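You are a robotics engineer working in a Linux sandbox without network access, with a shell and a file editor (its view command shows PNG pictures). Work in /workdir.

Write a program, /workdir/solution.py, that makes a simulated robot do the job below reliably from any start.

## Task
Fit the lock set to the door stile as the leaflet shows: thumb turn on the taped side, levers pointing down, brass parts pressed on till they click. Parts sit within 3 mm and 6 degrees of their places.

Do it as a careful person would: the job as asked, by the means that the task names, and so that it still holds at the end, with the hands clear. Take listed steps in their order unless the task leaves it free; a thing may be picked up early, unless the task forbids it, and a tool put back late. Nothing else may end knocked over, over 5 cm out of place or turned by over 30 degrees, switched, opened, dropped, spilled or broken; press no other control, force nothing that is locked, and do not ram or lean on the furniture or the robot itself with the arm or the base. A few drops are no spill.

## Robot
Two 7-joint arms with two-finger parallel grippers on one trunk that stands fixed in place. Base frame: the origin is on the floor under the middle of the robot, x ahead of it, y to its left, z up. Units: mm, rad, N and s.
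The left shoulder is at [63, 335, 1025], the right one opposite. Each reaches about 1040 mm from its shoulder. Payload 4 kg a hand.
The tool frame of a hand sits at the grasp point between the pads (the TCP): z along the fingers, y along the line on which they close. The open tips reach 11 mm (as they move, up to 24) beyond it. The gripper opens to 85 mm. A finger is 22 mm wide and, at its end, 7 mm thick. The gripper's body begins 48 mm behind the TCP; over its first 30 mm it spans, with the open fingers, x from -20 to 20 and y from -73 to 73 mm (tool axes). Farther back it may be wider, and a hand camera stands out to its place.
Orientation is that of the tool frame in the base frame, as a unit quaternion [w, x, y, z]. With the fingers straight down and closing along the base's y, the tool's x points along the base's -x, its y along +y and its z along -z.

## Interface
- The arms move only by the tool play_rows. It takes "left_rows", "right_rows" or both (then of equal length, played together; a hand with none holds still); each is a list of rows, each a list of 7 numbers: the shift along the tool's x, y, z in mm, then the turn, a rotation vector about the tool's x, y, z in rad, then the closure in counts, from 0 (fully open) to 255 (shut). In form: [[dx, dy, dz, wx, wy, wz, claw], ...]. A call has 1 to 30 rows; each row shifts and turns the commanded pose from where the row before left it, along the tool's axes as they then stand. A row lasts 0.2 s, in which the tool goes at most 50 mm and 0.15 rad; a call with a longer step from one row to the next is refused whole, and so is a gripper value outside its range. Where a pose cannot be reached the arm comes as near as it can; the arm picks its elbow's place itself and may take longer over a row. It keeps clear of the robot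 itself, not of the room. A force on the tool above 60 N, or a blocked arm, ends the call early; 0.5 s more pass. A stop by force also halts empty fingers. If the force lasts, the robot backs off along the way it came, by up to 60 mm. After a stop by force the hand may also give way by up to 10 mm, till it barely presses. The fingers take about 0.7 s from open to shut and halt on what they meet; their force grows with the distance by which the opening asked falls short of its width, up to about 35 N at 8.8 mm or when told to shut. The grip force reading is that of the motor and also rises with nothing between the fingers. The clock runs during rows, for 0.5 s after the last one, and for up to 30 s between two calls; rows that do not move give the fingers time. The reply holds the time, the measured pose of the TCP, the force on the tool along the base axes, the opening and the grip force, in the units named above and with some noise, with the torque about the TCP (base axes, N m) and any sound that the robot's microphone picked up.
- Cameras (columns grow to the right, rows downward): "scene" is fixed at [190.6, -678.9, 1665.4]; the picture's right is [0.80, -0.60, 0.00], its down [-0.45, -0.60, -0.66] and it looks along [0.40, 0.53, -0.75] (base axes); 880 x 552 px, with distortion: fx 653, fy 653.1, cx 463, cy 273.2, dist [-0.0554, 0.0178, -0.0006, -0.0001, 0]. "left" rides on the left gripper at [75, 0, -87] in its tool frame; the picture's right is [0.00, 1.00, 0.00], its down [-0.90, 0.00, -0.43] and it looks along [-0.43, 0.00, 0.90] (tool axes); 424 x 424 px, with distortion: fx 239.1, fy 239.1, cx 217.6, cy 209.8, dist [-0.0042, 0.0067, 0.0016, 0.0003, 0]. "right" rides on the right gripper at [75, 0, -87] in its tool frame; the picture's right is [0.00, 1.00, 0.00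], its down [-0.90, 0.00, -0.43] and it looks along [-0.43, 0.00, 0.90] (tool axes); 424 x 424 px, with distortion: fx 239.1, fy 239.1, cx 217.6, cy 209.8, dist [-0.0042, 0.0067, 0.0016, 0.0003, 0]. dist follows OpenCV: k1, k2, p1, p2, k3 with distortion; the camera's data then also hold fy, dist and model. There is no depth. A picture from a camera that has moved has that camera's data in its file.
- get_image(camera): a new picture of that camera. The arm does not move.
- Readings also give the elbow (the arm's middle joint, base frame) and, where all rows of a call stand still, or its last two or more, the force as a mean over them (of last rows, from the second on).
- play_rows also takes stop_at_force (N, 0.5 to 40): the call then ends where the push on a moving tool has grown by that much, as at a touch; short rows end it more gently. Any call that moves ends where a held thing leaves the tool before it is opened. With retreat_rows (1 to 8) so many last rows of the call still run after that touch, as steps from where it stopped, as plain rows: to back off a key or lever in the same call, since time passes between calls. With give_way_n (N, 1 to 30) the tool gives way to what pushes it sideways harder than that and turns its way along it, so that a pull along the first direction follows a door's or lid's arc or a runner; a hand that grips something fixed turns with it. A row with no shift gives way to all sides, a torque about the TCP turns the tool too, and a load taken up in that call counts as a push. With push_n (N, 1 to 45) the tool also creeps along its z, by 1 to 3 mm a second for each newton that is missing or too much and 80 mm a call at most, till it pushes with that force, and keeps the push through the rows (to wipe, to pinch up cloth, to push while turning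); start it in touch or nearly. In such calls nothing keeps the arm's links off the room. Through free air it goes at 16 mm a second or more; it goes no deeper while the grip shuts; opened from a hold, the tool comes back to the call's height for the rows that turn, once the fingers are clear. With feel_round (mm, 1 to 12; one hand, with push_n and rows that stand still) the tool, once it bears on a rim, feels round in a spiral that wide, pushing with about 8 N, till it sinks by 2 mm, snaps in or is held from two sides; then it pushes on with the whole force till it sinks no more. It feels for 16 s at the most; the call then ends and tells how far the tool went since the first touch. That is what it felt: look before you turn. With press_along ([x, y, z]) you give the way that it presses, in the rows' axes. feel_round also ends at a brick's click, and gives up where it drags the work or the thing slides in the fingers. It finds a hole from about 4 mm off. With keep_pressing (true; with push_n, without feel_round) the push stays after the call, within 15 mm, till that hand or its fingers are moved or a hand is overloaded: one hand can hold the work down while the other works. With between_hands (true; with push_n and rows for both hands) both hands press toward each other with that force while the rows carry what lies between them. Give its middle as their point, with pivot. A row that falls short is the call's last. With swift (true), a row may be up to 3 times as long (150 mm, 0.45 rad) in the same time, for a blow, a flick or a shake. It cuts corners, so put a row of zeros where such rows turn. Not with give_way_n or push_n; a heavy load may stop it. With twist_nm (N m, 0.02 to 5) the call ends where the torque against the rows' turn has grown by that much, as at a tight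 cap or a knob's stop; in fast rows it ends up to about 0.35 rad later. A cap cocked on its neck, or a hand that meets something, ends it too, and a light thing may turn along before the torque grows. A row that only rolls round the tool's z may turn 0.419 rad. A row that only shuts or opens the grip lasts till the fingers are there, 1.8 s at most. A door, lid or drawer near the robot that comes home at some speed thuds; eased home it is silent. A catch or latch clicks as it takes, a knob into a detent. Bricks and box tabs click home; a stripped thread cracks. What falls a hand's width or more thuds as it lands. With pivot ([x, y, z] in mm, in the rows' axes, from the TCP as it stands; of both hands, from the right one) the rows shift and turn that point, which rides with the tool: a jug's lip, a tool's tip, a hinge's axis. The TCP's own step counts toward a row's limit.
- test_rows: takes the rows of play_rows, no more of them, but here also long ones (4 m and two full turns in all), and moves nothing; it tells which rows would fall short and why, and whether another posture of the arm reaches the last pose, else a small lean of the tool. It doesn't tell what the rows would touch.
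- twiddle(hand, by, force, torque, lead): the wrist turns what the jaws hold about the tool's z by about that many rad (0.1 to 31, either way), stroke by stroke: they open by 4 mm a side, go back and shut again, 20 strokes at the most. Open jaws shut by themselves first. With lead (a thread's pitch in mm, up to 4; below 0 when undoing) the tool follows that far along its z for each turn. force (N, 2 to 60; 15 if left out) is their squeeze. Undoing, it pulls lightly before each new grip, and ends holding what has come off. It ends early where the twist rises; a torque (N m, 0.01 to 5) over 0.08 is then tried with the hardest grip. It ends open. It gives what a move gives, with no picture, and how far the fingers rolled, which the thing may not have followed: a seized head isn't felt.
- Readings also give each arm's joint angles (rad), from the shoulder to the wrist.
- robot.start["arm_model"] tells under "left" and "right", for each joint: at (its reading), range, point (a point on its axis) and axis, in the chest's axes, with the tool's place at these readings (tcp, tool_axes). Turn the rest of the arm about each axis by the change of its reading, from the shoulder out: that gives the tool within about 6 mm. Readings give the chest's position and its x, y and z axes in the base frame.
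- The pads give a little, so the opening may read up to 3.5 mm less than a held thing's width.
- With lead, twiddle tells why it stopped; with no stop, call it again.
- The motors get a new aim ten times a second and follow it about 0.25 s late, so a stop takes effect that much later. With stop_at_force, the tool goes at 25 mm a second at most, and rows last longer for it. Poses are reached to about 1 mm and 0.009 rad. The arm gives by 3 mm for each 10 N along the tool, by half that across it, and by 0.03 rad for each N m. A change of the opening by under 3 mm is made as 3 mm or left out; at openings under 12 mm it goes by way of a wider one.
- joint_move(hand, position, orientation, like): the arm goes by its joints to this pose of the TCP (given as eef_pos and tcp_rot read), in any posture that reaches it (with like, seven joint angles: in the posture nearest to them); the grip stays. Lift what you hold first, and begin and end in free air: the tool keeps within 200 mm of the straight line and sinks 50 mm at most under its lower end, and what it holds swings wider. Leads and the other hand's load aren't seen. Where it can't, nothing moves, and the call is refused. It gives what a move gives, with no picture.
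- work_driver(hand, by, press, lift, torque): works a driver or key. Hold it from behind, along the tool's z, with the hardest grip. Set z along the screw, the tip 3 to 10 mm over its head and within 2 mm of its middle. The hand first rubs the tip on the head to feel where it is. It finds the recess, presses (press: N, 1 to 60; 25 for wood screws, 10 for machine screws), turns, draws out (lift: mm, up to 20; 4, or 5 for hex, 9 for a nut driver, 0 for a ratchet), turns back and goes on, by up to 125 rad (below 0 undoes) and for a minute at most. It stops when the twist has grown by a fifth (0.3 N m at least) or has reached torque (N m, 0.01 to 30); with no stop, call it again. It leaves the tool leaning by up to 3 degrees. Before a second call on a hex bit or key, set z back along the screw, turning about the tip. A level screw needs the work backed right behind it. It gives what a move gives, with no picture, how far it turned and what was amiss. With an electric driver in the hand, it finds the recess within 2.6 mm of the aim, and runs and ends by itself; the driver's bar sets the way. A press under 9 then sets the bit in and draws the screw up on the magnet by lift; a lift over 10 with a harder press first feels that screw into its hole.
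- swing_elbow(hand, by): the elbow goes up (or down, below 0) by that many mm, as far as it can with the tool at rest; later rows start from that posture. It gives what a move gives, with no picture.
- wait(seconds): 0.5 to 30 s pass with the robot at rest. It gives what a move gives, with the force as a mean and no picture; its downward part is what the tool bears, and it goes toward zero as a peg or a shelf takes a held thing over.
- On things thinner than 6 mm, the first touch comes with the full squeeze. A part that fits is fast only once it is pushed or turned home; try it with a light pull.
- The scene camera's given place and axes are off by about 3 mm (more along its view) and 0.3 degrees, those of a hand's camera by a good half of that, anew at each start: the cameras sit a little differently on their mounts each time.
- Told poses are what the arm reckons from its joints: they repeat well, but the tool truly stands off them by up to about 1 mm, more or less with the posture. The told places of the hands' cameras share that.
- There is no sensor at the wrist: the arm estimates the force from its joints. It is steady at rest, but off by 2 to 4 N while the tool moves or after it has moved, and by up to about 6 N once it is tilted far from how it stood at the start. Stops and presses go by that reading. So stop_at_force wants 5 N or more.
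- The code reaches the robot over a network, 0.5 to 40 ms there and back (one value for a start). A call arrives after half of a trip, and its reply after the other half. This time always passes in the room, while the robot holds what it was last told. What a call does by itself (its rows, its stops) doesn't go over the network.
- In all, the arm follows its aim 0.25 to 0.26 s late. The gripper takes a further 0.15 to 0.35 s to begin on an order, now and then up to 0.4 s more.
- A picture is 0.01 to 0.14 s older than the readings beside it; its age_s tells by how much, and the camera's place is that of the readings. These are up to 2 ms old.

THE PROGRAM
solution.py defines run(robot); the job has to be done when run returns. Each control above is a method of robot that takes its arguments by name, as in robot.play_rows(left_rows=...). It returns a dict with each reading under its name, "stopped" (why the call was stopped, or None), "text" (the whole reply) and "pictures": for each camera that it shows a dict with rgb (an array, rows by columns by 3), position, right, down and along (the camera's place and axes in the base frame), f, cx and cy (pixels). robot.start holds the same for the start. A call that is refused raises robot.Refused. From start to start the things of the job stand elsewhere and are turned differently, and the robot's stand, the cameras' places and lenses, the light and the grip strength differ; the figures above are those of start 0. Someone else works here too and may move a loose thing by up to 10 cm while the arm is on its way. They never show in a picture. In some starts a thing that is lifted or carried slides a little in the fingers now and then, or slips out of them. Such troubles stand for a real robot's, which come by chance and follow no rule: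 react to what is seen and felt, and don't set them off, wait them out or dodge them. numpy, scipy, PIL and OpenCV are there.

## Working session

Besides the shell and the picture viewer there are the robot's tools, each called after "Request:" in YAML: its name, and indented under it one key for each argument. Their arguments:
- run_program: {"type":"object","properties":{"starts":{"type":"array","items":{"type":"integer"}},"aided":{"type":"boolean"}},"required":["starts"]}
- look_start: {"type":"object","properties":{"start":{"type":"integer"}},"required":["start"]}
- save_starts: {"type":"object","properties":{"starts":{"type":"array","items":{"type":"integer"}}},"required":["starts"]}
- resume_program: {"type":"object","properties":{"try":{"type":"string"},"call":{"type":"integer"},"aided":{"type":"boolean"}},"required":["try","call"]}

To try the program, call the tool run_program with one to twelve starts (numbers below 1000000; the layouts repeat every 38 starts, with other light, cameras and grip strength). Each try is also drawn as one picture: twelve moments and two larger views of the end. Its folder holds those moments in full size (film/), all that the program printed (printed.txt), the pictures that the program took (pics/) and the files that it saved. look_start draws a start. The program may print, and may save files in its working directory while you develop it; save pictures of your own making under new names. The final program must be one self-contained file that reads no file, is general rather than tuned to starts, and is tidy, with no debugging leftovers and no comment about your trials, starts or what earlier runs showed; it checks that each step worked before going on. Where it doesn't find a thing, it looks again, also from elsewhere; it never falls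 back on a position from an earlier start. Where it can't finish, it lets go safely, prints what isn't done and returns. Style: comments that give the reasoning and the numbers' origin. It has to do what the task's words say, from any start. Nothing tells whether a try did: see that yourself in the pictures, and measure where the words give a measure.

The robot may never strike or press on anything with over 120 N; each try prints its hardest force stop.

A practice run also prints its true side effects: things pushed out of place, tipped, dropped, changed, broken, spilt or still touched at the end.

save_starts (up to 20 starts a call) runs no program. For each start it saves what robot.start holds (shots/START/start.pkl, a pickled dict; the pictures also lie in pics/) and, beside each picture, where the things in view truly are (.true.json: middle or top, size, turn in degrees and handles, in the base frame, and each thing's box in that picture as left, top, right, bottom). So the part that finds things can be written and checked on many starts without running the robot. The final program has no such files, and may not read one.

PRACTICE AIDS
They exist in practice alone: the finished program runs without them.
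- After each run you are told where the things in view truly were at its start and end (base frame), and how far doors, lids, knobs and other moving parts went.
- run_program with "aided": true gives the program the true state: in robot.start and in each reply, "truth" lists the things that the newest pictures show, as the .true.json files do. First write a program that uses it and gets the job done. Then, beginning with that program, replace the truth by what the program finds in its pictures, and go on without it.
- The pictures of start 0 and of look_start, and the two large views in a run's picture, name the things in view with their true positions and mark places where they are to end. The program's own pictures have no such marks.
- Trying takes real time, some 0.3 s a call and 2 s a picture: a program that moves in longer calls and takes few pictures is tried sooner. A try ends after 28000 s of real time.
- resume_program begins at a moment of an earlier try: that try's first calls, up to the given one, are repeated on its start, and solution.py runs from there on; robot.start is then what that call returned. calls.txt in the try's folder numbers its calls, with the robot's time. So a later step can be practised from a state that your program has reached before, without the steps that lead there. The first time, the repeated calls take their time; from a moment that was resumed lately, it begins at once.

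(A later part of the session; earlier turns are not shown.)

```bash
cd /workdir; cat src/e_arm.py
```

```text
# ---------------------------------------------------------------------------
# Moving.  The robot doesn't keep clear of the room, so postures are chosen here.
# ---------------------------------------------------------------------------

# Link lengths and joint ranges (less a margin) from the robot's arm model.
UPPER_ARM, FOREARM, HAND_LENGTH = 420.8, 314.4, 309.5
JOINT_RANGE = np.array([2.95, 2.1, 2.95, 2.45, 2.95, 1.97, 2.95])
OPEN = 85.0
OPEN_BALLS = hand_balls(OPEN)
TOUCH = 6.0  # N; the force reading wanders by up to 4 N while the tool moves
SLIP = "left the tool"  # how the robot words a stop for a part that has slipped out


class Trouble(Exception):
    """Something didn't go as planned; the message says what."""


class Lost(Exception):
    """A part isn't seen at its place."""


def cheapest(options):
    """The least of tuples that begin with a cost, or None if none is finite."""
    return min((option for option in options if np.isfinite(option[0])), key=lambda option: option[0], default=None)


def eyes_round(point, distance, rises):
    """Places at a distance from a point: at each rise (degrees) a ring of them, about 25 degrees apart."""
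    return [(rise, point + distance * apply(roll @ turn(Y, -rise * DEG), X))
            for rise in rises for roll in rolls(max(1, 4 * round(4 * np.cos(rise * DEG) + 0.4)))]


def placed(T, balls):
    return np.column_stack([apply(T, balls[:, :3]), balls[:, 3]])


def between(balls, others):
    """The least gap from each set of balls (..., n, 4) to other balls (m, 4)."""
    gaps = (cdist(balls[..., :3].reshape(-1, 3), others[:, :3]) - others[:, 3]).min(1)
    return (gaps.reshape(balls.shape[:-1]) - balls[..., 3]).min(-1)


class Room:
    """What stands about, as each thing's boxes and rods."""

    def __init__(self):
        self.things = {}
        self.top = np.zeros(2), np.zeros(2)  # the middle and the half sizes of the bench's top

    def put(self, key, model, T):
        solids = [solid for solid in model if not isinstance(solid, Mark)]
        frames = [inv(T @ solid.frame @ pose((solid.low + solid.high) / 2))[:3] for solid in solids]
        self.things[key] = (np.array(frames), np.array([(solid.high - solid.low) / 2 for solid in solids]),
                            np.array([isinstance(solid, Rod) for solid in solids]))

    def remove(self, key):
        self.things.pop(key, None)

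    def gap(self, balls, skip=()):
        """The least gap from each set of balls (..., n, 4) to any thing but those in `skip`."""
        frames, halves, rods = map(np.concatenate, zip(*(self.things[key] for key in self.things if key not in skip)))
        local = balls[..., :3] @ frames[:, :, :3].reshape(-1, 3).T + frames[:, :, 3].ravel()
        local = np.abs(local.reshape(*balls.shape[:-1], -1, 3))
        local[..., rods, 0], local[..., rods, 1] = np.hypot(local[..., rods, 0], local[..., rods, 1]), 0
        out = local - halves
        gaps = np.linalg.norm(np.maximum(out, 0), axis=-1) + np.minimum(out.max(-1), 0)
        return (gaps.min(-1) - balls[..., 3]).min(-1)

    def overhang(self, points):
        """How far points lie beyond the bench's edge (below 0: within it)."""
        return (np.abs(points[..., :2] - self.top[0]) - self.top[1]).max(-1)

    def tightness(self, route, widths, part):
        """What it costs to have the hand at these poses and openings; inf where it would touch anything.

        Only the fingers may be at the part, and they may come close to other things too.
        """
        least = 10.0
        for T, width in itertools.product(route, widths):
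            least = min(least, self.gap(placed(T, palm_balls(width))))
            if least < 0 or self.gap(placed(T, finger_balls(width)), skip=[part]) < 0:
                return np.inf
        return 0.3 * (10 - least)


def roll_pitch_roll(R):
    """Both ways to write rotations as turns about z, y and z."""
    angles = np.column_stack([np.arctan2(R[:, 1, 2], R[:, 0, 2]), np.arccos(np.clip(R[:, 2, 2], -1, 1)),
                              np.arctan2(R[:, 2, 1], -R[:, 2, 0])])
    return angles, (angles * (1, -1, 1) + (0, np.pi, 0)) % (2 * np.pi) - np.pi


class Arm:
    def __init__(self, rig, name):
        self.rig, self.name = rig, name
        self.side = 1 if name == "left" else -1
        self.model, self.chest = rig.reading["arm_model"][name], np.array(rig.reading["chest position"])
        self.shoulder = self.chest + (60, self.side * 330, 0)
        # The two arms are mirror images: their roll joints count the opposite way.
        self.signs = np.array([-1, 1, 1, 1, 1, 1, 1]) if name == "left" else np.array([1, 1, -1, 1, -1, 1, -1])
        self.aimed = self.at  # rows add to the commanded pose, which isn't reported
        self.haven = self.at  # the pose in free air from which the hand last went in among things
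        self.trail = [self.joints]  # the postures that it has swung through
        self.refused = []  # and those to which the robot wouldn't go
        self.idle_force = np.zeros(3)
        self.claw = 0
        self.load = np.zeros((0, 4))  # balls round what the hand holds, in the tool frame
        self.told_mount = self.mount = None
        # High on the arm's own side, where it is out of the way.
        self.parking = pose((380, self.side * 390, 1150)) @ turn(Z, 0.5 * self.side) @ aim((0, 0, 0), -Z, -X)

    @property
    def other(self):
        return self.rig.arm(-self.side)

    @property
    def at(self):
        w, x, y, z = self.rig.reading[self.name + "_tcp_rot"]
        return pose(self.rig.reading[self.name + "_eef_pos"], Rotation.from_quat([x, y, z, w]).as_matrix())

    @property
    def joints(self):
        return np.array(self.rig.reading[self.name + "_joint angles"])

    @property
    def width(self):
        return float(np.clip(self.rig.reading[self.name + "_gripper_width"], 0, OPEN))

    @property
    def force(self):
        return np.array(self.rig.reading[self.name + "_ft_force"])

    def holds(self, width):
        """The pads give a little, so the opening may read up to 3.5 mm less than a held thing's width."""
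        return max(width - 3.8, width / 2) < self.width < width + 1.6

    # -- kinematics --

    def chain(self, joints):
        """For rows of joint angles: a point on each joint's axis, the axes, and the tool's pose."""
        turned = np.atleast_2d(joints) - self.model["at"]
        ways = unit(self.model["axis"])
        turns = Rotation.from_rotvec((turned[..., None] * ways).reshape(-1, 3)).as_matrix().reshape(-1, 7, 3, 3)
        R, t = np.tile(np.eye(3), (len(turned), 1, 1)), np.tile(self.chest, (len(turned), 1))
        points, axes = [], []
        for joint, point in enumerate(np.array(self.model["point"])):
            points.append(R @ point + t)
            axes.append(R @ ways[joint])
            R = R @ turns[:, joint]
            t = points[-1] - R @ point
        tool = np.tile(np.eye(4), (len(turned), 1, 1))
        tool[:, :3, :3], tool[:, :3, 3] = R @ np.transpose(self.model["tool_axes"]), R @ self.model["tcp"] + t
        return np.stack(points, 1), np.stack(axes, 1), tool

    def follow(self, joints, T):
        """From each row of joint angles, the nearest that reaches T, and whether it does."""
        for _ in range(6):
            points, axes, tool = self.chain(joints)
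            # Turns are weighed by 200 mm, so that they count about as much as shifts.
            twist = Rotation.from_matrix(T[:3, :3] @ tool[:, :3, :3].transpose(0, 2, 1)).as_rotvec()
            miss = np.hstack([T[:3, 3] - tool[:, :3, 3], 200 * twist])
            reached = np.linalg.norm(miss, axis=1) < 1
            if reached.all():
                break
            J = np.dstack([np.cross(axes, tool[:, None, :3, 3] - points), 200 * axes])
            pull = np.linalg.solve(J.transpose(0, 2, 1) @ J + 25 * np.eye(6), miss[..., None])
            joints = joints + np.clip((J @ pull)[..., 0], -0.4, 0.4)
        # A straight elbow or wrist is singular, and the robot won't swing through it.
        return joints, reached & np.all(np.abs(joints) < JOINT_RANGE, axis=1) & (joints[:, 3] > 0.3) & (joints[:, 5] > 0.2)

    def postures(self, T):
        """Joint angles that reach T, for elbow places from inboard over upright to level outboard.

        They are solved for an ideal shoulder, elbow and wrist, then refined on the arm's model.
        """
        span = apply(T, (0, 0, -HAND_LENGTH)) - self.shoulder
        length = np.linalg.norm(span)
        if not 260 < length < UPPER_ARM + FOREARM - 4:
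            return np.zeros((0, 7))
        way, along = span / length, (UPPER_ARM ** 2 - FOREARM ** 2 + length ** 2) / (2 * length)
        up = unit(Z - way * way[2])
        swing = np.arange(-40, 91, 20)[:, None] * DEG
        elbow = along * way + np.sqrt(UPPER_ARM ** 2 - along ** 2) * (
            np.cos(swing) * up + np.sin(swing) * self.side * np.cross(up, way))
        upper, fore = unit(elbow), unit(span - elbow)
        hinge, bend = unit(np.cross(upper, fore)), np.arccos((upper * fore).sum(1))
        forward, backward = roll_pitch_roll(np.stack([np.cross(hinge, upper), hinge, upper], -1))
        shoulder = np.where(np.abs(forward[:, :1]) < 2.2, forward, backward)  # so that it faces the bench
        wrist = roll_pitch_roll(np.stack([np.cross(hinge, fore), hinge, fore], 1) @ (T[:3, :3] * (-1, -1, 1)))[0]
        found, good = self.follow(np.column_stack([shoulder, bend, wrist]) * self.signs, T)
        return found[good]

    def body(self, joints, carried):
        """Balls round the arm, and the `carried` ones (tool frame), for each row of joint angles."""
        points, _, tool = self.chain(joints)
        shoulder, elbow, wrist = points[:, 1:2], points[:, 3:4], points[:, 5:6]
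        share = np.array([0.4, 0.6, 0.8, 1.0])[:, None]
        centres = [shoulder + share * (elbow - shoulder), elbow + share * (wrist - elbow),
                   tool[:, None, :3, 3] + carried[:, :3] @ tool[:, :3, :3].transpose(0, 2, 1)]
        radii = np.r_[55, 55, 62, 72, 50, 50, 52, 62, carried[:, 3]]
        return np.dstack([np.concatenate(centres, 1), np.tile(radii, (len(tool), 1))])

    # -- orders --

    def play(self, rows, **options):
        """Play rows of six numbers; returns whether a touch that was asked for ended them."""
        for first in range(0, len(rows), 30):
            part = [[float(v) for v in row] + [self.claw] for row in rows[first:first + 30]]
            stopped = self.rig.order(self, "play_rows", **{self.name + "_rows": part}, **options)
            if stopped and not options and SLIP not in stopped:
                raise Trouble(f"the {self.name} arm was {stopped}")
            if stopped or "push_n" in options:
                self.aimed = self.at
                return True
            for row in part:
                self.aimed = self.aimed @ shift(*row[:3]) @ turn(row[3:6])
        return False

    def glide(self, T, step=25.0, **options):
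        """Go straight to T, by at most `step` mm and a like angle per row."""
        length, angle = gap(self.aimed, T)
        n = int(np.ceil(max(length / step, angle / (0.004 * step), 1)))
        poses = [blend(self.aimed, T, i / n) for i in range(n + 1)]
        moves = [inv(a) @ b for a, b in zip(poses, poses[1:])]
        return self.play([np.r_[move[:3, 3], rotvec(move)] for move in moves], **options)

    def creep(self, T, force=TOUCH):
        """Go slowly to T; returns whether the hand touched something on the way."""
        return self.glide(T, step=4.0, stop_at_force=force)

    def rest(self, rows=2):
        """Stand still; the force reading is then a mean."""
        self.play(np.zeros((rows, 6)))

    def settle(self, T, tolerance=0.3):
        """Get the TCP to T; joint friction leaves it up to 1 mm off, differently at each nudge."""
        self.glide(T, step=15)
        for _ in range(8):
            error = inv(self.at) @ T
            if np.linalg.norm(error[:3, 3]) < tolerance and np.linalg.norm(rotvec(error)) < 0.004:
                return
            self.play([np.r_[0.8 * np.clip(error[:3, 3], -5, 5), 0.8 * np.clip(rotvec(error), -0.05, 0.05)], np.zeros(6)])
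            self.aimed = T
        if gap(self.at, T)[0] > 2:
            raise Trouble(f"the {self.name} arm falls short of {np.round(T[:3, 3])}")

    def tare(self):
        """Note what the force reading shows in free air: up to 6 N, by the posture."""
        self.rest(3)
        self.idle_force = self.force

    def push(self, way, force):
        """Push along `way` (base axes) up to a force, and ease off; the arm gives about 1 mm for 2 N."""
        self.glide(pose((force / 2 + 5) * way) @ self.aimed, step=2, stop_at_force=force)

    def rub(self, way, force, circling=0.0, **options):
        """Keep a light push along `way`, at rest or going twice round; the robot goes by its raw reading."""
        along, share = way @ self.at[:3, :3], np.linspace(0, 1, 29 if circling else 5)[:, None]
        across = aim((0, 0, 0), along, Y)[:3, :2].T
        path = circling * np.sqrt(np.abs(np.sin(np.pi * share))) * np.sin(4 * np.pi * share + (0, np.pi / 2)) @ across
        self.play(np.pad(np.diff(path, axis=0), ((0, 0), (0, 3))), press_along=along.tolist(),
                  push_n=float(np.clip(force - self.idle_force @ way, 5, 45)), **options)

    def open_to(self, width):
        """0 shuts the fingers with their full force."""
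        claw = int(np.clip(round(255 * (1 - width / OPEN)), 0, 255))
        if claw != self.claw:
            self.claw = claw
            self.rest(1)

    def withdraw(self):
        """Go back into free air by the way the hand came; tips that leave a pressed part may pass for a slip."""
        for _ in range(3):
            if gap(self.aimed, self.haven)[0] > 3:
                self.glide(self.haven, step=12)

    def swing(self, T, joints, splits=3):
        """Go straight in joint space, in halves where the swing is wide; False if the robot refuses."""
        path = self.chain(np.linspace(self.joints, joints, 9))[2]
        stray = path[:, :3, 3] - np.linspace(path[0, :3, 3], path[-1, :3, 3], 9)
        sink = min(path[0, 2, 3], path[-1, 2, 3]) - path[:, 2, 3].min()
        if not splits or (np.linalg.norm(stray, axis=1).max() < 150 and sink < 30):
            x, y, z, w = Rotation.from_matrix(T[:3, :3]).as_quat().tolist()
            try:
                stopped = self.rig.order(self, "joint_move", hand=self.name, position=T[:3, 3].tolist(),
                                         orientation=[w, x, y, z], like=joints.tolist())
            except self.rig.robot.Refused:
                self.refused.append(joints)
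                if splits < 2:
                    return False
            else:
                if stopped:
                    raise Trouble(f"the {self.name} arm was {stopped}")
                self.aimed = self.haven = T
                self.trail.append(self.joints)
                return True
        return self.swing(path[4], (self.joints + joints) / 2, splits - 1) and self.swing(T, joints, splits - 1)

    # -- planning --

    def carried(self):
        return np.vstack([hand_balls(self.width), self.load])

    def surround(self, parked=False):
        """Balls round the other arm, as it is or as it will be parked, and round the robot's two columns.

        One more fills the space behind and between the shoulders, where the robot won't take an elbow.
        """
        columns = np.array([[*(arm.shoulder - z * Z), 60] for arm in self.rig.arms for z in (0, 100, 200)])
        behind = [*(self.chest + (-140, 0, 300)), 85]
        return np.vstack([columns, behind, self.other.parked if parked else self.other.body(self.other.joints, self.other.carried())[0]])

    def parked(self):
        postures = self.postures(self.parking)
        return self.body(postures[np.abs(postures[:, 2]).argmin()], OPEN_BALLS)[0]

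    def room(self, joints, carried, surround):
        """The least gap to the room and to the robot itself, per row of joint angles."""
        balls = self.body(joints, carried)
        return np.minimum(self.rig.room.gap(balls), between(balls[:, 1:], surround) - 10)

    def awkwardness(self, joints, route, surround):
        """What it costs to go along the poses in straight moves from each posture (inf: it can't).

        A joint near its end, a nearly straight wrist or elbow, things near the arm and past refusals all count.
        """
        cost = 0.5 * sum((np.linalg.norm(joints - refused, axis=1) < 0.6 for refused in self.refused), np.zeros(len(joints)))
        for T in route if len(joints) else ():
            joints, good = self.follow(joints, T)
            room = self.room(joints, WRIST_BALLS, surround)
            strain = np.column_stack([np.abs(joints) - (JOINT_RANGE - 0.35), 0.45 - joints[:, 5], 0.55 - joints[:, 3]])
            here = 20 * (np.maximum(strain, 0) ** 2).sum(1) + np.maximum(70 - room, 0) / 25
            cost = np.maximum(cost, np.where(good & (room > 15), here, np.inf))
        return cost

    def strain(self, route):
        """The cost of a route from the present posture."""
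        return self.awkwardness(self.joints[None], route, self.surround())[0]

    def across(self, T):
        """What it costs to reach over to the other arm's side."""
        return max(-self.side * T[1, 3] - 100, 0) / 300

    def effort(self, route):
        """The cost of a route in the best posture, with the other arm parked."""
        surround = self.surround(parked=True)
        cost = self.awkwardness(self.postures(route[0]), route, surround).min(initial=np.inf) + self.across(route[0])
        cost += max(80 - between(placed(route[0], OPEN_BALLS), surround), 0) / 10
        return cost + 3 * max(cost - 2.5, 0) ** 2  # near the limit a small correction may be out of reach

    def is_clear(self, path, surround):
        """Whether rows of joint angles keep 30 mm off everything, or what their ends do if that is less."""
        carried = self.carried()
        tcp, ends = self.chain(path)[2][:, :3, 3], self.room(path[[0, -1]], carried, surround)
        need = np.min([ends[i] - 3 + 0.1 * np.linalg.norm(tcp - tcp[i], axis=1) for i in (0, -1)], axis=0)
        need = np.minimum(need, 30)
        if tcp[:, 0].min() < 150:  # nothing is known of what stands beside and behind the robot
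            return False
        return all(np.all(self.room(path[::every], carried, surround) >= need[::every]) for every in (6, 1))

    def stops(self, ends, surround):
        """Postures in free air to go by: those it came by, above or behind the `ends`, and strewn between."""
        chance = self.rig.chance

        def raised(joints, angle):  # a raised shoulder lifts the hand
            return joints - np.sign(joints[:, 1:2]) * angle * np.eye(7)[1]

        stops = self.trail[-6:] + [raised(ends, angle) for angle in (0.15, 0.3, 0.5)]
        for end, far in itertools.product(ends[:2, None], (60, 110, 160, 220)):
            T = self.chain(end)[2][0]
            for moved in (shift(z=far) @ T, T @ shift(z=-far), shift(*chance.normal(size=2) * 70, far) @ T):
                joints, good = self.follow(end, moved)
                stops.append(joints[good])
        strewn = ends[0] + chance.uniform(0, 1, (200, 1)) * (chance.choice(ends[1:], 200) - ends[0])
        strewn += chance.normal(size=(200, 7)) * chance.uniform(0.1, 0.7, (200, 1))
        stops = np.vstack([*stops, raised(strewn, chance.uniform(0, 0.4, (200, 1)))])
        stops = stops[np.all(np.abs(stops) < JOINT_RANGE, axis=1) & (stops[:, 3] > 0.3) & (stops[:, 5] > 0.2)]
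        return stops[self.room(stops, self.carried(), surround) > 35][:100]

    def hazard(self, path):
        """What it adds to the length of a path that a slipping part would fall far, or off the bench."""
        tcp = self.chain(path)[2][:, :3, 3]
        share = np.maximum(tcp[:, 2] - 950, 0) / 150 + 4.0 * (self.rig.room.overhang(tcp) > -40)
        return np.linalg.norm(path[-1] - path[0]) * share.mean() if len(self.load) else 0.0

    def courses(self, goals, costs, surround):
        """Clear courses to the goal postures, the shortest first; legs are checked only as they come up."""
        nodes = np.vstack([self.joints, goals])
        nodes = np.vstack([nodes, self.stops(nodes, surround)])
        lengths, checked = cdist(nodes, nodes) + 0.3, set()
        for tries in range(1000):
            far, before = dijkstra(lengths, indices=0, return_predecessors=True)
            course = [1 + np.argmin(far[1:1 + len(goals)] + 3 * costs)]
            if np.isinf(far[course[0]]):
                return
            while course[0]:
                course.insert(0, before[course[0]])
            legs = list(zip(course, course[1:]))
            if checked.issuperset(legs):
                yield nodes[course[1:]]
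                lengths[legs[-1]] = np.inf
            for a, b in set(legs) - checked:
                path = np.linspace(nodes[a], nodes[b], 3 + int(np.abs(nodes[b] - nodes[a]).max() / 0.05))
                checked |= {(a, b), (b, a)}
                lengths[a, b] += self.hazard(path) * (tries < 500) if self.is_clear(path, surround) else np.inf
                lengths[b, a] = lengths[a, b]

    def travel(self, T, then=(), ask=True):
        """Go to T through free air, in a posture that suits the straight moves to the poses `then`.

        If the way is barred, an idle other arm is asked to leave.
        """
        self.withdraw()
        route, surround = [T, *then], self.surround()
        goals = self.postures(T)
        costs = self.awkwardness(goals, route, surround)
        if not np.isfinite(costs).any():
            raise Trouble(f"the {self.name} arm can't reach {np.round(T[:3, 3])}")
        length, angle = gap(self.at, T)
        if length < 120 and angle < 0.4:
            path = [self.joints]
            for share in np.linspace(0.2, 1, 5):
                path.append(self.follow(path[-1][None], blend(self.at, T, share))[0][0])
            if self.awkwardness(path[-1][None], route, surround)[0] < costs.min() + 0.4 and self.is_clear(np.array(path), surround):
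                self.haven = T
                self.glide(T)
                return
        best = np.argsort(costs + 0.15 * np.abs(goals - self.joints).sum(1))[:min(4, np.isfinite(costs).sum())]
        for attempt in range(4):
            # After a refusal another course is tried, from wherever the arm has got to.
            for *stops, goal in itertools.islice(self.courses(goals[best], costs[best], surround), attempt, attempt + 1):
                if all(self.swing(self.chain(stop)[2][0], stop) for stop in stops) and self.swing(T, goal):
                    return
        if not ask or self.other.claw == 255 or self.other.is_parked:
            raise Trouble(f"the {self.name} arm finds no clear way to {np.round(T[:3, 3])}")
        self.other.travel(self.other.parking, ask=False)
        self.travel(T, then)

    def make_way(self, route):
        """Send the other arm away if it hinders this one on a route."""
        surround = self.surround()
        if (min(between(placed(T, self.carried()), surround) for T in route) < 30
                or self.awkwardness(self.postures(route[0]), route, surround).min(initial=np.inf) > 1.5):
            self.other.park()

    @property
    def is_parked(self):
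        return gap(self.aimed, self.parking)[0] < 3

    def park(self):
        if not self.is_parked:
            self.travel(self.parking)

    # -- the hand's camera --

    def calibrate(self, picture):
        """Find where the camera really sits from a picture of the open fingers."""
        self.told_mount = inv(self.at) @ View(picture).frame
        views = [View(picture, MOUNT)]
        T = scan(OPEN_HAND, np.eye(4), views, spread(4, 4, 7, step=0.5))
        self.mount = inv(fit(OPEN_HAND, T, views, (1.5, 1.5, 2, 0.15, 0.15, 0.15), reach=2.5)[0]) @ MOUNT

    def view(self, picture):
        tool = View(picture).frame @ inv(self.told_mount)
        return View(picture, tool @ self.mount, [(hand_shape(self.width), tool)])

    def look(self):
        """Pictures are a little older than their poses, so the hand comes to rest first."""
        self.rest()
        return self.view(self.rig.picture(self.name))

    def face(self, point, eyes, avoid=np.zeros((0, 4))):
        """Aim the camera at a point from the best of some eyes (cost, place) that the arm comfortably gets to."""
        self.withdraw()
        self.open_to(OPEN)
        surround, options = np.vstack([self.surround(), avoid]), []
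        for cost, eye in sorted(eyes, key=lambda item: item[0]):
            if cheapest(options) and cheapest(options)[0] < cost + 0.7:
                break
            for roll in rolls(8):
                # Tipped by 9 degrees, since the fingers fill the bottom of the picture.
                T = aim(eye, point - eye, Y) @ roll @ turn(X, -9 * DEG) @ inv(self.mount)
                room = min(self.rig.room.gap(placed(T, OPEN_BALLS)), between(placed(T, OPEN_BALLS), surround))
                if room > 35:
                    goals = self.postures(T)
                    costs = self.awkwardness(goals, [T], surround) + 0.1 * np.abs(goals - self.joints).sum(1)
                    options.append((cost + costs.min(initial=np.inf) + self.across(T) + max(70 - room, 0) / 40, T))
        if not cheapest(options):
            raise Trouble(f"the {self.name} arm can't look at {np.round(point)}")
        self.travel(cheapest(options)[1])


class Rig:
    """The robot with its newest readings."""

    def __init__(self, robot):
        self.robot, self.reading = robot, robot.start
        self.arms = Arm(self, "left"), Arm(self, "right")
        self.room = Room()
        self.heard, self.sounds = [], []
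        self.chance = np.random.default_rng(0)

    def arm(self, side):
        return self.arms[0 if side > 0 else 1]

    def order(self, arm, control, **arguments):
        """Returns why the move was stopped, or None."""
        self.reading = getattr(self.robot, control)(**arguments)
        heard = re.findall(r"[a-z]+", str(self.reading.get("heard") or ""))
        self.heard += heard
        self.sounds += heard
        stopped = self.reading["stopped"]
        if stopped:
            arm.aimed = arm.at
            if control == "joint_move":
                arm.haven = arm.at
            if SLIP in stopped and len(arm.load):
                raise Trouble("it slipped out of the fingers")
        return stopped

    def picture(self, camera):
        return self.robot.get_image(camera=camera)["pictures"][camera]
```

```bash
cd /workdir; cat src/g_parts.py src/h_bench.py src/i_watch.py
```

```text
# ---------------------------------------------------------------------------
# The parts: how they lie, how they are held and how they go in.
# Each goes in along the -z of its own frame.
# ---------------------------------------------------------------------------

def fingertips(at, down, axes, width):
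    """The pose with these axes at which the fingers, going `down`, reach as far as `at`.

    A leaning finger leads with a corner, so `at` moves toward that: 8 of 11 mm at 30 degrees.
    """
    slope = axes[:, 0] @ down
    aside = 8 * np.clip(slope / 0.5, -1, 1)
    tip = at - down * (11 - abs(aside)) * abs(slope) - aside * axes[:, 0]
    return pose(tip, axes) @ shift(z=-tip_reach(width))


class Grip:
    """The tool's pose T in a part's frame; a `final` grip can put the part in its place.

    `reach` is its pose at the part on the bench; it differs if the part swings square in the fingers.
    """

    def __init__(self, T, width, cost, final, reach=None):
        self.T, self.width, self.cost, self.final = T, width, cost, final
        self.reach = T if reach is None else reach


def pinches(at, down, across, width, leans=(0, 12, -12, 23, -23, 34, -34, 45, -45), cost=0.0, final=False):
    """Grips that close along `across` and lean about it, with the camera on either side.

    Upright is best; else the camera sees more from the upper side of the leaning hand.
    """
    grips = []
    for lean, flip in itertools.product(leans, (1, -1)):
        axes = (aim((0, 0, 0), down, flip * np.cross(across, down)) @ turn(Y, flip * lean * DEG))[:3, :3]
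        extra = 0.012 * abs(lean) + 0.5 * (abs(lean) > 40) + 0.2 * (flip * lean < 0)
        grips.append(Grip(fingertips(np.array(at, float), down, axes, width), width, cost + extra, final))
    return grips


class Kind:
    """
    lies, falls: how it is laid out, and how else it may come to lie once it has fallen
    turns: the turns that leave it the same
    entry: how far from its place it is held before it goes in, about 5 mm short of any touch
    short: how far from its place the fingers have to let go
    button: where its outer side is pressed, and at what opening
    clicks: whether it snaps on
    peek: how far aside it is first held, where it would hide the stile from the hand's camera
    least: the lowest score at which a sighting counts
    """

    def __init__(self, name, model, lies, falls=(), grips=(), turns=(np.eye(4),), entry=0.0, short=0.0,
                 button=None, clicks=True, peek=0.0, least=0.45):
        self.name, self.model, self.lies, self.falls, self.grips, self.turns = name, model, lies, list(falls), grips, turns
        self.entry, self.short, self.button, self.clicks, self.peek, self.least = entry, short, button, clicks, peek, least
        self.balls = np.column_stack([spaced(edge_points(model), 40), np.full(40, 3.0)])
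        self.mouth = entry - 5 + self.balls[:, 2].min()  # how far from its place its front first touches


class Part:
    def __init__(self, kind):
        self.kind = kind
        self.at = self.lie = None  # its pose and how it lies, while it is on the bench
        self.arm = self.grip = self.held = None  # `held` is its pose in the tool frame
        self.place = None  # its pose in the stile's frame, once it is in
        self.last = None  # where it was last known to be
        self.disturbed = self.clicked = self.done = False
        self.pressed = False  # whether it has been pushed all the way, with nothing heard to come loose since
        self.misses = 0  # tries to pass it on or put it in since it was gripped, or to push it home since
        self.failures = []  # the arms and grips with which taking it up went wrong
        self.doubted = False  # whether the fingers last shut on nothing, so that it may lie lower than it seemed

    @property
    def spot(self):
        return self.at @ inv(self.lie.T)

    def off(self, place):
        """Where the hand has it, in the frame of its place."""
        return (inv(place) @ self.arm.at @ self.held)[:3, 3]

    def brought(self, place, height):
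        """The hand's aim that brings it to a height over its place, by what the arm is measured to lack."""
        return pose((height - self.off(place)[2]) * place[:3, 2]) @ self.arm.aimed


RAIL_TOP = 20.0
UPSIDE_DOWN = turn(X, np.pi)


def spindle_kind(name, model, half, thickness, short):
    """Held at its outer end by a hand that leans outward; between the rails the fingers go deep."""
    lying = [aim((0, 0, z + thickness / 2), X, Z) for z in (RAIL_TOP, 0)]
    return Kind(name, model, [Lie(model, lying[0], 2, stand=RAIL_TOP, wood=0.9)], [Lie(model, lying[1], 2, askew=5.0)],
                pinches((-8, 0, half - 2), -X, -Y, thickness, (30, 45), final=True)
                + pinches((1 - thickness / 2, 0, half - 7), -X, -Y, thickness, (20, 30), 0.6, final=True),
                [roll @ flip for roll in rolls(4) for flip in (np.eye(4), UPSIDE_DOWN)],
                entry=HALF_THICK + BOSS_HEIGHT + half + 5, short=short, button=((0, 0, half), 0), clicks=False, least=0.55)


def tipped(model, radius, rim_height, top_radius, top_height, roll=0.0):
    """A disc with a knob that lies on its side, on the disc's front edge and the knob's end."""
    slant = np.arctan2(radius - top_radius, top_height - rim_height)
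    T = turn(Y, np.pi / 2 + slant) @ shift(-radius, 0, -rim_height) @ turn(Z, roll)
    return Lie(model, T, askew=3.0)


def rim_pinches(radius, across):
    """Grips on the rim of a disc that lies face down or on its side."""
    return (pinches((0, 0, 8), Z, across, 2 * radius, (0, 15, -15))
            + [grip for side in (1, -1) for grip in pinches(6 * side * np.cross(across, Z) + 4 * Z, side * np.cross(across, Z), across, 2 * radius)])


def lever_pinches(down):
    """Grips on a lever that lies flat: on its handle, also a little askew as that is round, or on its neck."""
    grips = pinches(NECK * Z - 60 * X + 7.5 * down, down, Z, 18.8) + pinches(20 * Z + 7.5 * down, down, X, 18.8, cost=1.0)
    for askew in (turn(X, a * DEG) for a in (14, -14)):
        grips += pinches(NECK * Z - 70 * X + 3 * apply(askew, down), apply(askew, down), askew[:3, 2], 18.8, cost=1.5)
    return grips


def blade_pinches():
    """Grips on the thumb turn's blade.  In a tight corner the hand comes 20 degrees askew; the
    blade then rises by 4 mm as it tips square."""
    grips = pinches((0, 0, 21), -Z, Y, 7.6, final=True)
    return grips + [Grip(grip.T, grip.width, grip.cost + 2.5, True, shift(z=32) @ turn(X, a * DEG) @ shift(z=-28) @ grip.T)
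                    for grip in grips for a in (20, -20)]


def flat_lock_pinches(down):
    """Grips on a lock that lies on its side: on the ends of its bolt or latch, or on a tip of its forend."""
    return (pinches((38.8, 0, 12.5) + 9 * down, down, X, 32, [0], 2.0)
            + pinches((-38.5, 0, 12.5) + 9 * down, down, X, 22, [0], 2.0)
            + [grip for x in (79, -79) for grip in pinches((x, 0, -1.5) + 9 * down, down, Z, 3, (0, 12, -12), 2.5)])


def make_kinds():
    lever_flat = [shift(z=9.4) @ aim((0, 0, 0), side * Y, X) @ shift(45, 0, -29) for side in (1, -1)]
    lever_propped = shift(45, 0, 3.7) @ turn(Y, -23 * DEG)  # on the socket's rim and the handle's end
    # On its side the lock rests on the forend and the case's bottom edge, 3.6 degrees off level.
    lock_flat = [shift(0, -side * 30, 12) @ turn(X, side * 86.4 * DEG) for side in (1, -1)]
    kinds = [
        Kind("lock", LOCK, [Lie(LOCK, shift(z=89), 2, (0, 180), stand=40, wood=0.45)],
             [Lie(LOCK, shift(z=81), 2, (0, 180))] + [Lie(LOCK + HUBS, T, askew=6.0) for T in lock_flat],
             pinches((37, 0, 1.5), -Z, Y, 9.6, (15, -15, 25, -25, 35, -35, 45, -45), final=True)
             + flat_lock_pinches(Y) + flat_lock_pinches(-Y),
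             entry=90, button=((0, 0, 0), 0), clicks=False, peek=60, least=0.25),
        spindle_kind("long spindle", LONG_SPINDLE, 54, 8, short=5),
        spindle_kind("short spindle", SHORT_SPINDLE, 38, 6, short=14),
        Kind("faceplate", FACEPLATE, [Lie(FACEPLATE, shift(z=RAIL_TOP + 3), 2, (0, 180), stand=RAIL_TOP, wood=0.55)],
             [Lie(FACEPLATE, shift(z=3), 2, (0, 180))],
             pinches((42, 0, -6), -Z, Y, 24, (0, 15, -15, 25, -25), final=True)
             + pinches((0, 0, -6), -Z, Y, 24, (0, 15, -15, 25, -25), 0.4, final=True)
             + pinches((0, 0, -2.5), -Z, Y, 24, (0, 10, -10), 1.0, final=True),
             entry=25, short=8, button=((-5, 0, 0), 0), least=0.5),
        Kind("indicator", INDICATOR, [Lie(INDICATOR, np.eye(4), 0)],
             [Lie(INDICATOR, shift(z=21) @ UPSIDE_DOWN, 0), tipped(INDICATOR, 20.1, 9.2, 11.8, 20.6)],
             pinches((0, 0, 10.4), -Z, Y, 24.2, final=True) + rim_pinches(20.1, Y), rolls(24),
             entry=20, button=((0, 0, 21), 0), least=0.35),
        Kind("thumb turn", THUMB_TURN, [Lie(THUMB_TURN, np.eye(4), 0, range(0, 180, 30))],
             [tipped(THUMB_TURN, 20.1, 9.2, 3.8, 36.3, np.pi / 2), tipped(THUMB_TURN, 20.1, 9.2, 14.7, 36.3)],
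             blade_pinches() + rim_pinches(20.1, X) + rim_pinches(20.1, Y)
             + [grip for roll in rolls(12)[:6] for grip in pinches((0, 0, 1.8), -Z, roll[:3, 0], 40.2)], rolls(2),
             entry=20, button=((0, 0, 36.3), 0), least=0.35),
        Kind("rose", ROSE, [Lie(ROSE, np.eye(4), 0)], [Lie(ROSE, shift(z=10) @ UPSIDE_DOWN, 0)],
             pinches((0, 0, 1.8), -Z, Y, 50.2, final=True) + pinches((0, 0, 8.2), Z, Y, 50.2), rolls(24),
             entry=37, button=((0, 0, 10), 20)),
        # A lever is taken up by its handle and passed to the other hand, which holds it along the neck.
        Kind("lever", LEVER, [Lie(LEVER, T) for T in lever_flat], [Lie(LEVER, lever_propped, askew=6.0)],
             pinches((-3, 0, 21), -Z, Y, 18.8, (0, 15, -15), final=True)
             + [grip for side in (1, -1) for grip in lever_pinches(side * Y)],
             entry=28, button=((-7, 0, 57), 0), least=0.3),
        Kind("rest", REST, [Lie(REST, np.eye(4), 2)], least=0.25)]
    return {kind.name: kind for kind in kinds}


# ---------------------------------------------------------------------------
# Keeping track of what is where.
# ---------------------------------------------------------------------------

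# Points on the bench (stile's frame) to look at: the two sides first, then what those views miss.
LOOKOUTS = [(0, 240), (0, -240), (-170, 70), (-170, -70), (190, 130), (150, -110), (-110, 440), (-110, -440),
            (190, 400), (120, -400)]


def look_down(arm, point, distance, screens, steepness=90):
    """A view of a point on the bench, from as near that angle (degrees) as the arm comfortably gets."""
    eyes = [(rise, eye) for rise, eye in eyes_round(point, distance, (90, 78, 66, 54))
            if not any(hidden(model, T, eye, point[None] + 10 * Z, grow=15)[0] for model, T in screens)]
    arm.face(point, [(0.03 * abs(steepness - rise) + (steepness < 90) * arm.rig.chance.uniform(), eye) for rise, eye in eyes])
    return arm.look()


class Bench:
    def __init__(self, rig):
        self.rig, self.room = rig, rig.room
        kinds = make_kinds()
        self.parts = [Part(kinds[name]) for name in [*kinds, "rose", "lever"]]
        self.stile = self.leaflet = None

    def all(self, name):
        return [part for part in self.parts if part.kind.name == name]

    def fitted(self, but=None):
        return [(part.kind.model, self.stile @ part.place) for part in self.parts if part.place is not None and part is not but]

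    def screens(self, but=None):
        """What may hide the bench."""
        return [(STILE + BRACKETS, self.stile)] + self.fitted(but) + ([] if self.leaflet is None else [(LEAFLET, self.leaflet)])

    def chart(self, view):
        return Chart(view, self.stile, self.screens())

    def lay(self, part, lie, spot):
        """Note that a part lies at a spot."""
        part.lie, part.at, part.last = lie, spot @ lie.T, spot[:3, 3]
        self.room.put(part, part.kind.model, part.at)
        if lie is self.all("lock")[0].kind.lies[0]:
            self.room.put("holder", HOLDER, spot)

    def forget(self, part):
        part.at = None
        self.room.remove(part)

    def fix(self, part, place):
        """Note that a part is at its place (stile's frame)."""
        part.arm, part.place, part.last = None, place, apply(self.stile, place[:3, 3])
        self.room.put(part, part.kind.model, self.stile @ place)

    def unfix(self, part):
        part.place, part.disturbed, part.misses = None, True, 0
        part.clicked = part.pressed = part.done = False
        self.room.remove(part)

    def missing(self):
        return [part for part in self.parts if part.at is None and part.arm is None and part.place is None]

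    def survey(self):
        """Find the stile, the leaflet and the parts."""
        pictures = self.rig.reading["pictures"]
        for arm in self.rig.arms:
            arm.calibrate(pictures[arm.name])
        # Until the bench has been seen, the hands stay above the tallest thing on it, the leaflet.
        self.room.put("unseen", [Box((250, 2000), (-2000, 2000), (0, 1010))], np.eye(4))
        views = [View(pictures["scene"])] + [arm.view(pictures[arm.name]) for arm in self.rig.arms]
        self.stile, share = find_stile(views)
        for arm in self.rig.arms:
            if share < 0.33:
                views = [look_down(arm, np.array([580, 100 * arm.side - 80, BENCH_Z]), 520, [])]
                self.stile, share = find_stile(views)
                arm.park()
        if share < 0.33:
            raise Trouble("the stile wasn't found")
        self.room.put("fixed", STILE + BRACKETS + WALLS, self.stile)
        self.room.put("bench", [Box((-2000, 2000), (-2000, 2000), (0, BENCH_Z))], np.eye(4))
        self.room.top = apply(self.stile, (BENCH.low + BENCH.high) / 2)[:2], (BENCH.high - BENCH.low)[:2] / 2
        views = [self.look_out(x, y) for x, y in LOOKOUTS[:2]]
        self.stile = fit(STILE, self.stile, views, (3, 3, 0.3, 0.05, 0.05, 2), reach=4)[0]
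        self.room.put("fixed", STILE + BRACKETS + WALLS, self.stile)
        self.leaflet = find_leaflet([self.chart(view) for view in views + [View(self.rig.picture("scene"))]], self.stile)
        if self.leaflet is not None:
            self.room.put("leaflet", LEAFLET, self.leaflet)
        self.room.remove("unseen")
        self.spot(self.missing(), [self.chart(view) for view in views])
        self.search(self.missing(), LOOKOUTS[2:])

    def look_out(self, x, y, distance=520, steepness=90):
        arm = self.rig.arm(y)
        if np.linalg.norm(arm.other.at[:2, 3] - apply(self.stile, (x, y, 0))[:2]) < 300:
            arm.other.park()
        return look_down(arm, apply(self.stile, (x, y, -180)), distance, self.screens(), steepness)

    def search(self, parts, lookouts, steepness=90):
        """Look from place after place till the parts are found."""
        for x, y in lookouts:
            parts = [part for part in parts if part.at is None]
            if not parts:
                return
            try:
                self.spot(parts, [self.chart(self.look_out(x, y, 420, steepness))])
            except Trouble:
                continue

    def find(self, part):
        """Look for a lost part, first where it was last, and then all over again aslant, out of the glare."""
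        lookouts, part.disturbed = LOOKOUTS, True
        if part.last is not None:
            last = np.clip(apply(inv(self.stile), part.last)[:2], (-200, -600), (250, 600))
            last[1] = np.copysign(max(abs(last[1]), 70), last[1])  # beside the stile, not on it
            self.search([part], [last])
            lookouts = [last] + sorted(LOOKOUTS, key=lambda point: np.linalg.norm(point - last))
        for steepness in (66, 90):
            self.search([part], lookouts, steepness)
        if part.at is None:
            raise Trouble("it wasn't found")

    def sighting(self, kind, lie, chart, spot, twins):
        """Measure a thing at a spot; the red knob is what tells the indicator from the thumb turn."""
        spot, score = lie.measure(chart, spot, twins)
        if lie is kind.lies[0] and kind.name in ("indicator", "thumb turn"):
            red = chart.read("red", apply(spot, circle(shift(z=21), 4, 2)[0])).mean() > 0
            score *= red == (kind.name == "indicator")
        return spot, score

    def is_taken(self, lie, spot, but):
        """Whether another part is known to lie there."""
        probes = apply(spot, lie.inner) - 2 * Z
        return any(hidden(part.kind.model, part.at, 1e6 * Z, probes * (1, 1, 0) + BENCH_Z * Z, grow=2).mean() > 0.3
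                   for part in self.parts if part.at is not None and part is not but and part.kind.grips and but.kind.grips)

    def spot(self, parts, charts):
        """Give places to those of the parts that the charts show, the surest sightings first."""
        sightings = []
        for kind in {part.kind.name: part.kind for part in parts}.values():
            disturbed = any(part.disturbed for part in parts if part.kind is kind)
            for lie, chart in itertools.product(kind.lies + kind.falls * disturbed, charts):
                for guess in lie.guesses(chart, 4):
                    spot, score = self.sighting(kind, lie, chart, guess, lie.twins)
                    if score > kind.least:
                        doubt = 0.7 if lie.stand and any(part.doubted for part in parts if part.kind is kind) else 1
                        sightings.append((score * lie.odds(chart, spot) * doubt, spot, kind, lie))
        parts = list(parts)
        for _, spot, kind, lie in sorted(sightings, key=lambda sighting: -sighting[0]):
            part = next((part for part in parts if part.kind is kind), None)
            if part and not self.is_taken(lie, spot, part):
                self.lay(part, lie, spot)
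                parts.remove(part)

    def refresh(self, view, wanted, anew):
        """Measure the parts that a close view shows; any may have been moved meanwhile.

        With `anew`, the wanted part's way of lying is decided afresh, as it is seen better now.
        Without, the fingers are about to hide it, and a poorer score will do.
        """
        chart, moved = self.chart(view), []
        for part in self.parts:
            if part.at is not None and (part is wanted or part.lie.shown(chart, part.spot) > 0.8):
                twins = part.lie.twins if anew and part is wanted else (0,)
                spot, score = self.sighting(part.kind, part.lie, chart, part.spot, twins)
                if score > part.kind.least * (1 if anew else 0.7) and not (anew and part is wanted and (part.disturbed or part.doubted)):
                    self.lay(part, part.lie, spot)
                else:
                    moved.append(part)
        if wanted in moved:
            self.forget(wanted)
            wanted.disturbed = True
        self.spot(moved, [chart])

    def free_spots(self, part, lie):
        """Spots where a part could lie with room round it, by places, the easiest for both arms first."""
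        places = apply(self.stile, level_grid(np.arange(-205, 150, 35), np.arange(-420, 421, 35), -180).reshape(-1, 3))
        places[:, 2] = BENCH_Z
        for place in places[np.argsort(cdist(places, [arm.shoulder for arm in self.rig.arms]).max(1))]:
            spots = np.array([pose(place) @ roll for roll in rolls(12)])
            balls = np.array([placed(spot @ lie.T, part.kind.balls) for spot in spots])
            yield spots[(self.room.gap(balls, skip=[part, "bench"]) > 20) & on_bench(self.stile, balls[..., :3], 25).all(1)]


# ---------------------------------------------------------------------------
# Watching the work.  A hand's camera lies in the very plane in which a part slides
# between the pads, so held and fitted parts are measured by the other hand's camera.
# ---------------------------------------------------------------------------

# Slides between the pads that are looked for (tool axes): up to 8 mm and 16 degrees.
SLIDES = spread(8, 0, 8, 1.0, [turn(Y, a * DEG) for a in range(-16, 17)])
STILE_MARKS = spaced(edge_points(STILE_WOOD[1:3]), 30)


def hand_screen(arm, tool=None):
    return hand_shape(arm.width) + HAND_BODY, arm.at if tool is None else tool


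def stile_in(bench, views, screens=()):
    """The stile as an arm sees it from where it is: that cancels the arm's own error of about 1 mm."""
    return fit(STILE, bench.stile, views, (2, 2, 2, 0.1, 0.1, 0.5), reach=5, screens=bench.fitted() + list(screens))[0]


def watch(bench, arm, part, at, merit, tools):
    """Aim an arm's camera at a part that is `at` a pose by the stile.

    `merit` rates a line of sight from 0 to 1; the other hand is at the first of `tools` and will
    go on to the others.
    """
    points = apply(at, part.kind.balls[:, :3])
    middle, hand = points.mean(0), hand_screen(arm.other, tools[0])
    nearest = 200 + np.ptp(points, axis=0).max() / 2
    eyes = [eye for more in (0, 90) for _, eye in eyes_round(middle, nearest + more, range(15, 91, 15))]
    shown = np.array([1 - np.any([hidden(*screen, eye, points, grow=1) for screen in bench.screens(part) + [hand]], 0).mean()
                      for eye in eyes])
    costs = [4 * (1 - merit(unit(eye - middle))) + 3 * (1 - share) + 2 * hidden(*hand, eye, apply(bench.stile, STILE_MARKS)).mean()
             + (np.linalg.norm(eye - middle) - nearest) / 120 + np.linalg.norm(eye - (arm.at @ arm.mount)[:3, 3]) / 1000
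             for eye, share in zip(eyes, shown / max(shown.max(), 0.01))]
    arm.face(middle, zip(costs, eyes), np.vstack([placed(T, arm.other.carried()) for T in tools]))


def settled(model, T, view, near, far, slack, screens):
    """Fit a model among the changes `near` its pose T, unless one of the `far` ones fits clearly better."""
    close, away = (fit(model, scan(model, T, [view], changes, screens), [view], slack, 3.0, screens) for changes in (near, far))
    return away if away[1] > close[1] + 0.06 else close


def held_pose(part, view, tool, slack, screens):
    """Where a view across the pads shows a held part, the hand being at `tool`."""
    pads = shift(z=tip_reach(part.grip.width) - 8)
    model, screens = posed(part.kind.model, inv(pads) @ part.held), [hand_screen(part.arm, tool), *screens]
    T, _ = settled(model, tool @ pads, view, spread(2, min(slack[1], 2), 2, 0.5), SLIDES, slack, screens)
    return T @ inv(pads) @ part.held


def stands_out(bench, part):
    """How far out of its place a fitted part stands, seen from the side; raises Lost if it isn't there.

    Steel may be as bright as the bench behind it, so it is looked for from up to three sides.
    """
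    axis, tried = (bench.stile @ part.place)[:3, 2], []
    # Only a spindle can go in too far.
    heights = np.arange(-8, part.kind.short + 8, 0.5) if "spindle" in part.kind.name else np.arange(0, part.kind.entry, 0.5)
    for _ in range(3):
        arm = min(bench.rig.arms, key=lambda arm: abs(arm.at[:3, 2] @ axis))
        watch(bench, arm, part, bench.stile @ part.place,
              lambda way: (1 - (way @ axis) ** 2) * all(way @ before < 0.85 for before in tried), [arm.other.at])
        view, hand = arm.look(), hand_screen(arm.other)
        stile = stile_in(bench, [view], [hand])
        place, screens = stile @ part.place, [(STILE, stile), hand, *bench.fitted(but=part)]
        T, share = settled(part.kind.model, place, view, [shift(z=z) for z in heights if abs(z) < 2],
                           [shift(z=z) for z in heights], (0.7, 0.7, 1.5, 0.5, 0.5, 1), screens)
        if share > 0.25:
            return (inv(place) @ T)[2, 3]
        tried.append(unit(view.eye - place[:3, 3]))
    raise Lost()
```

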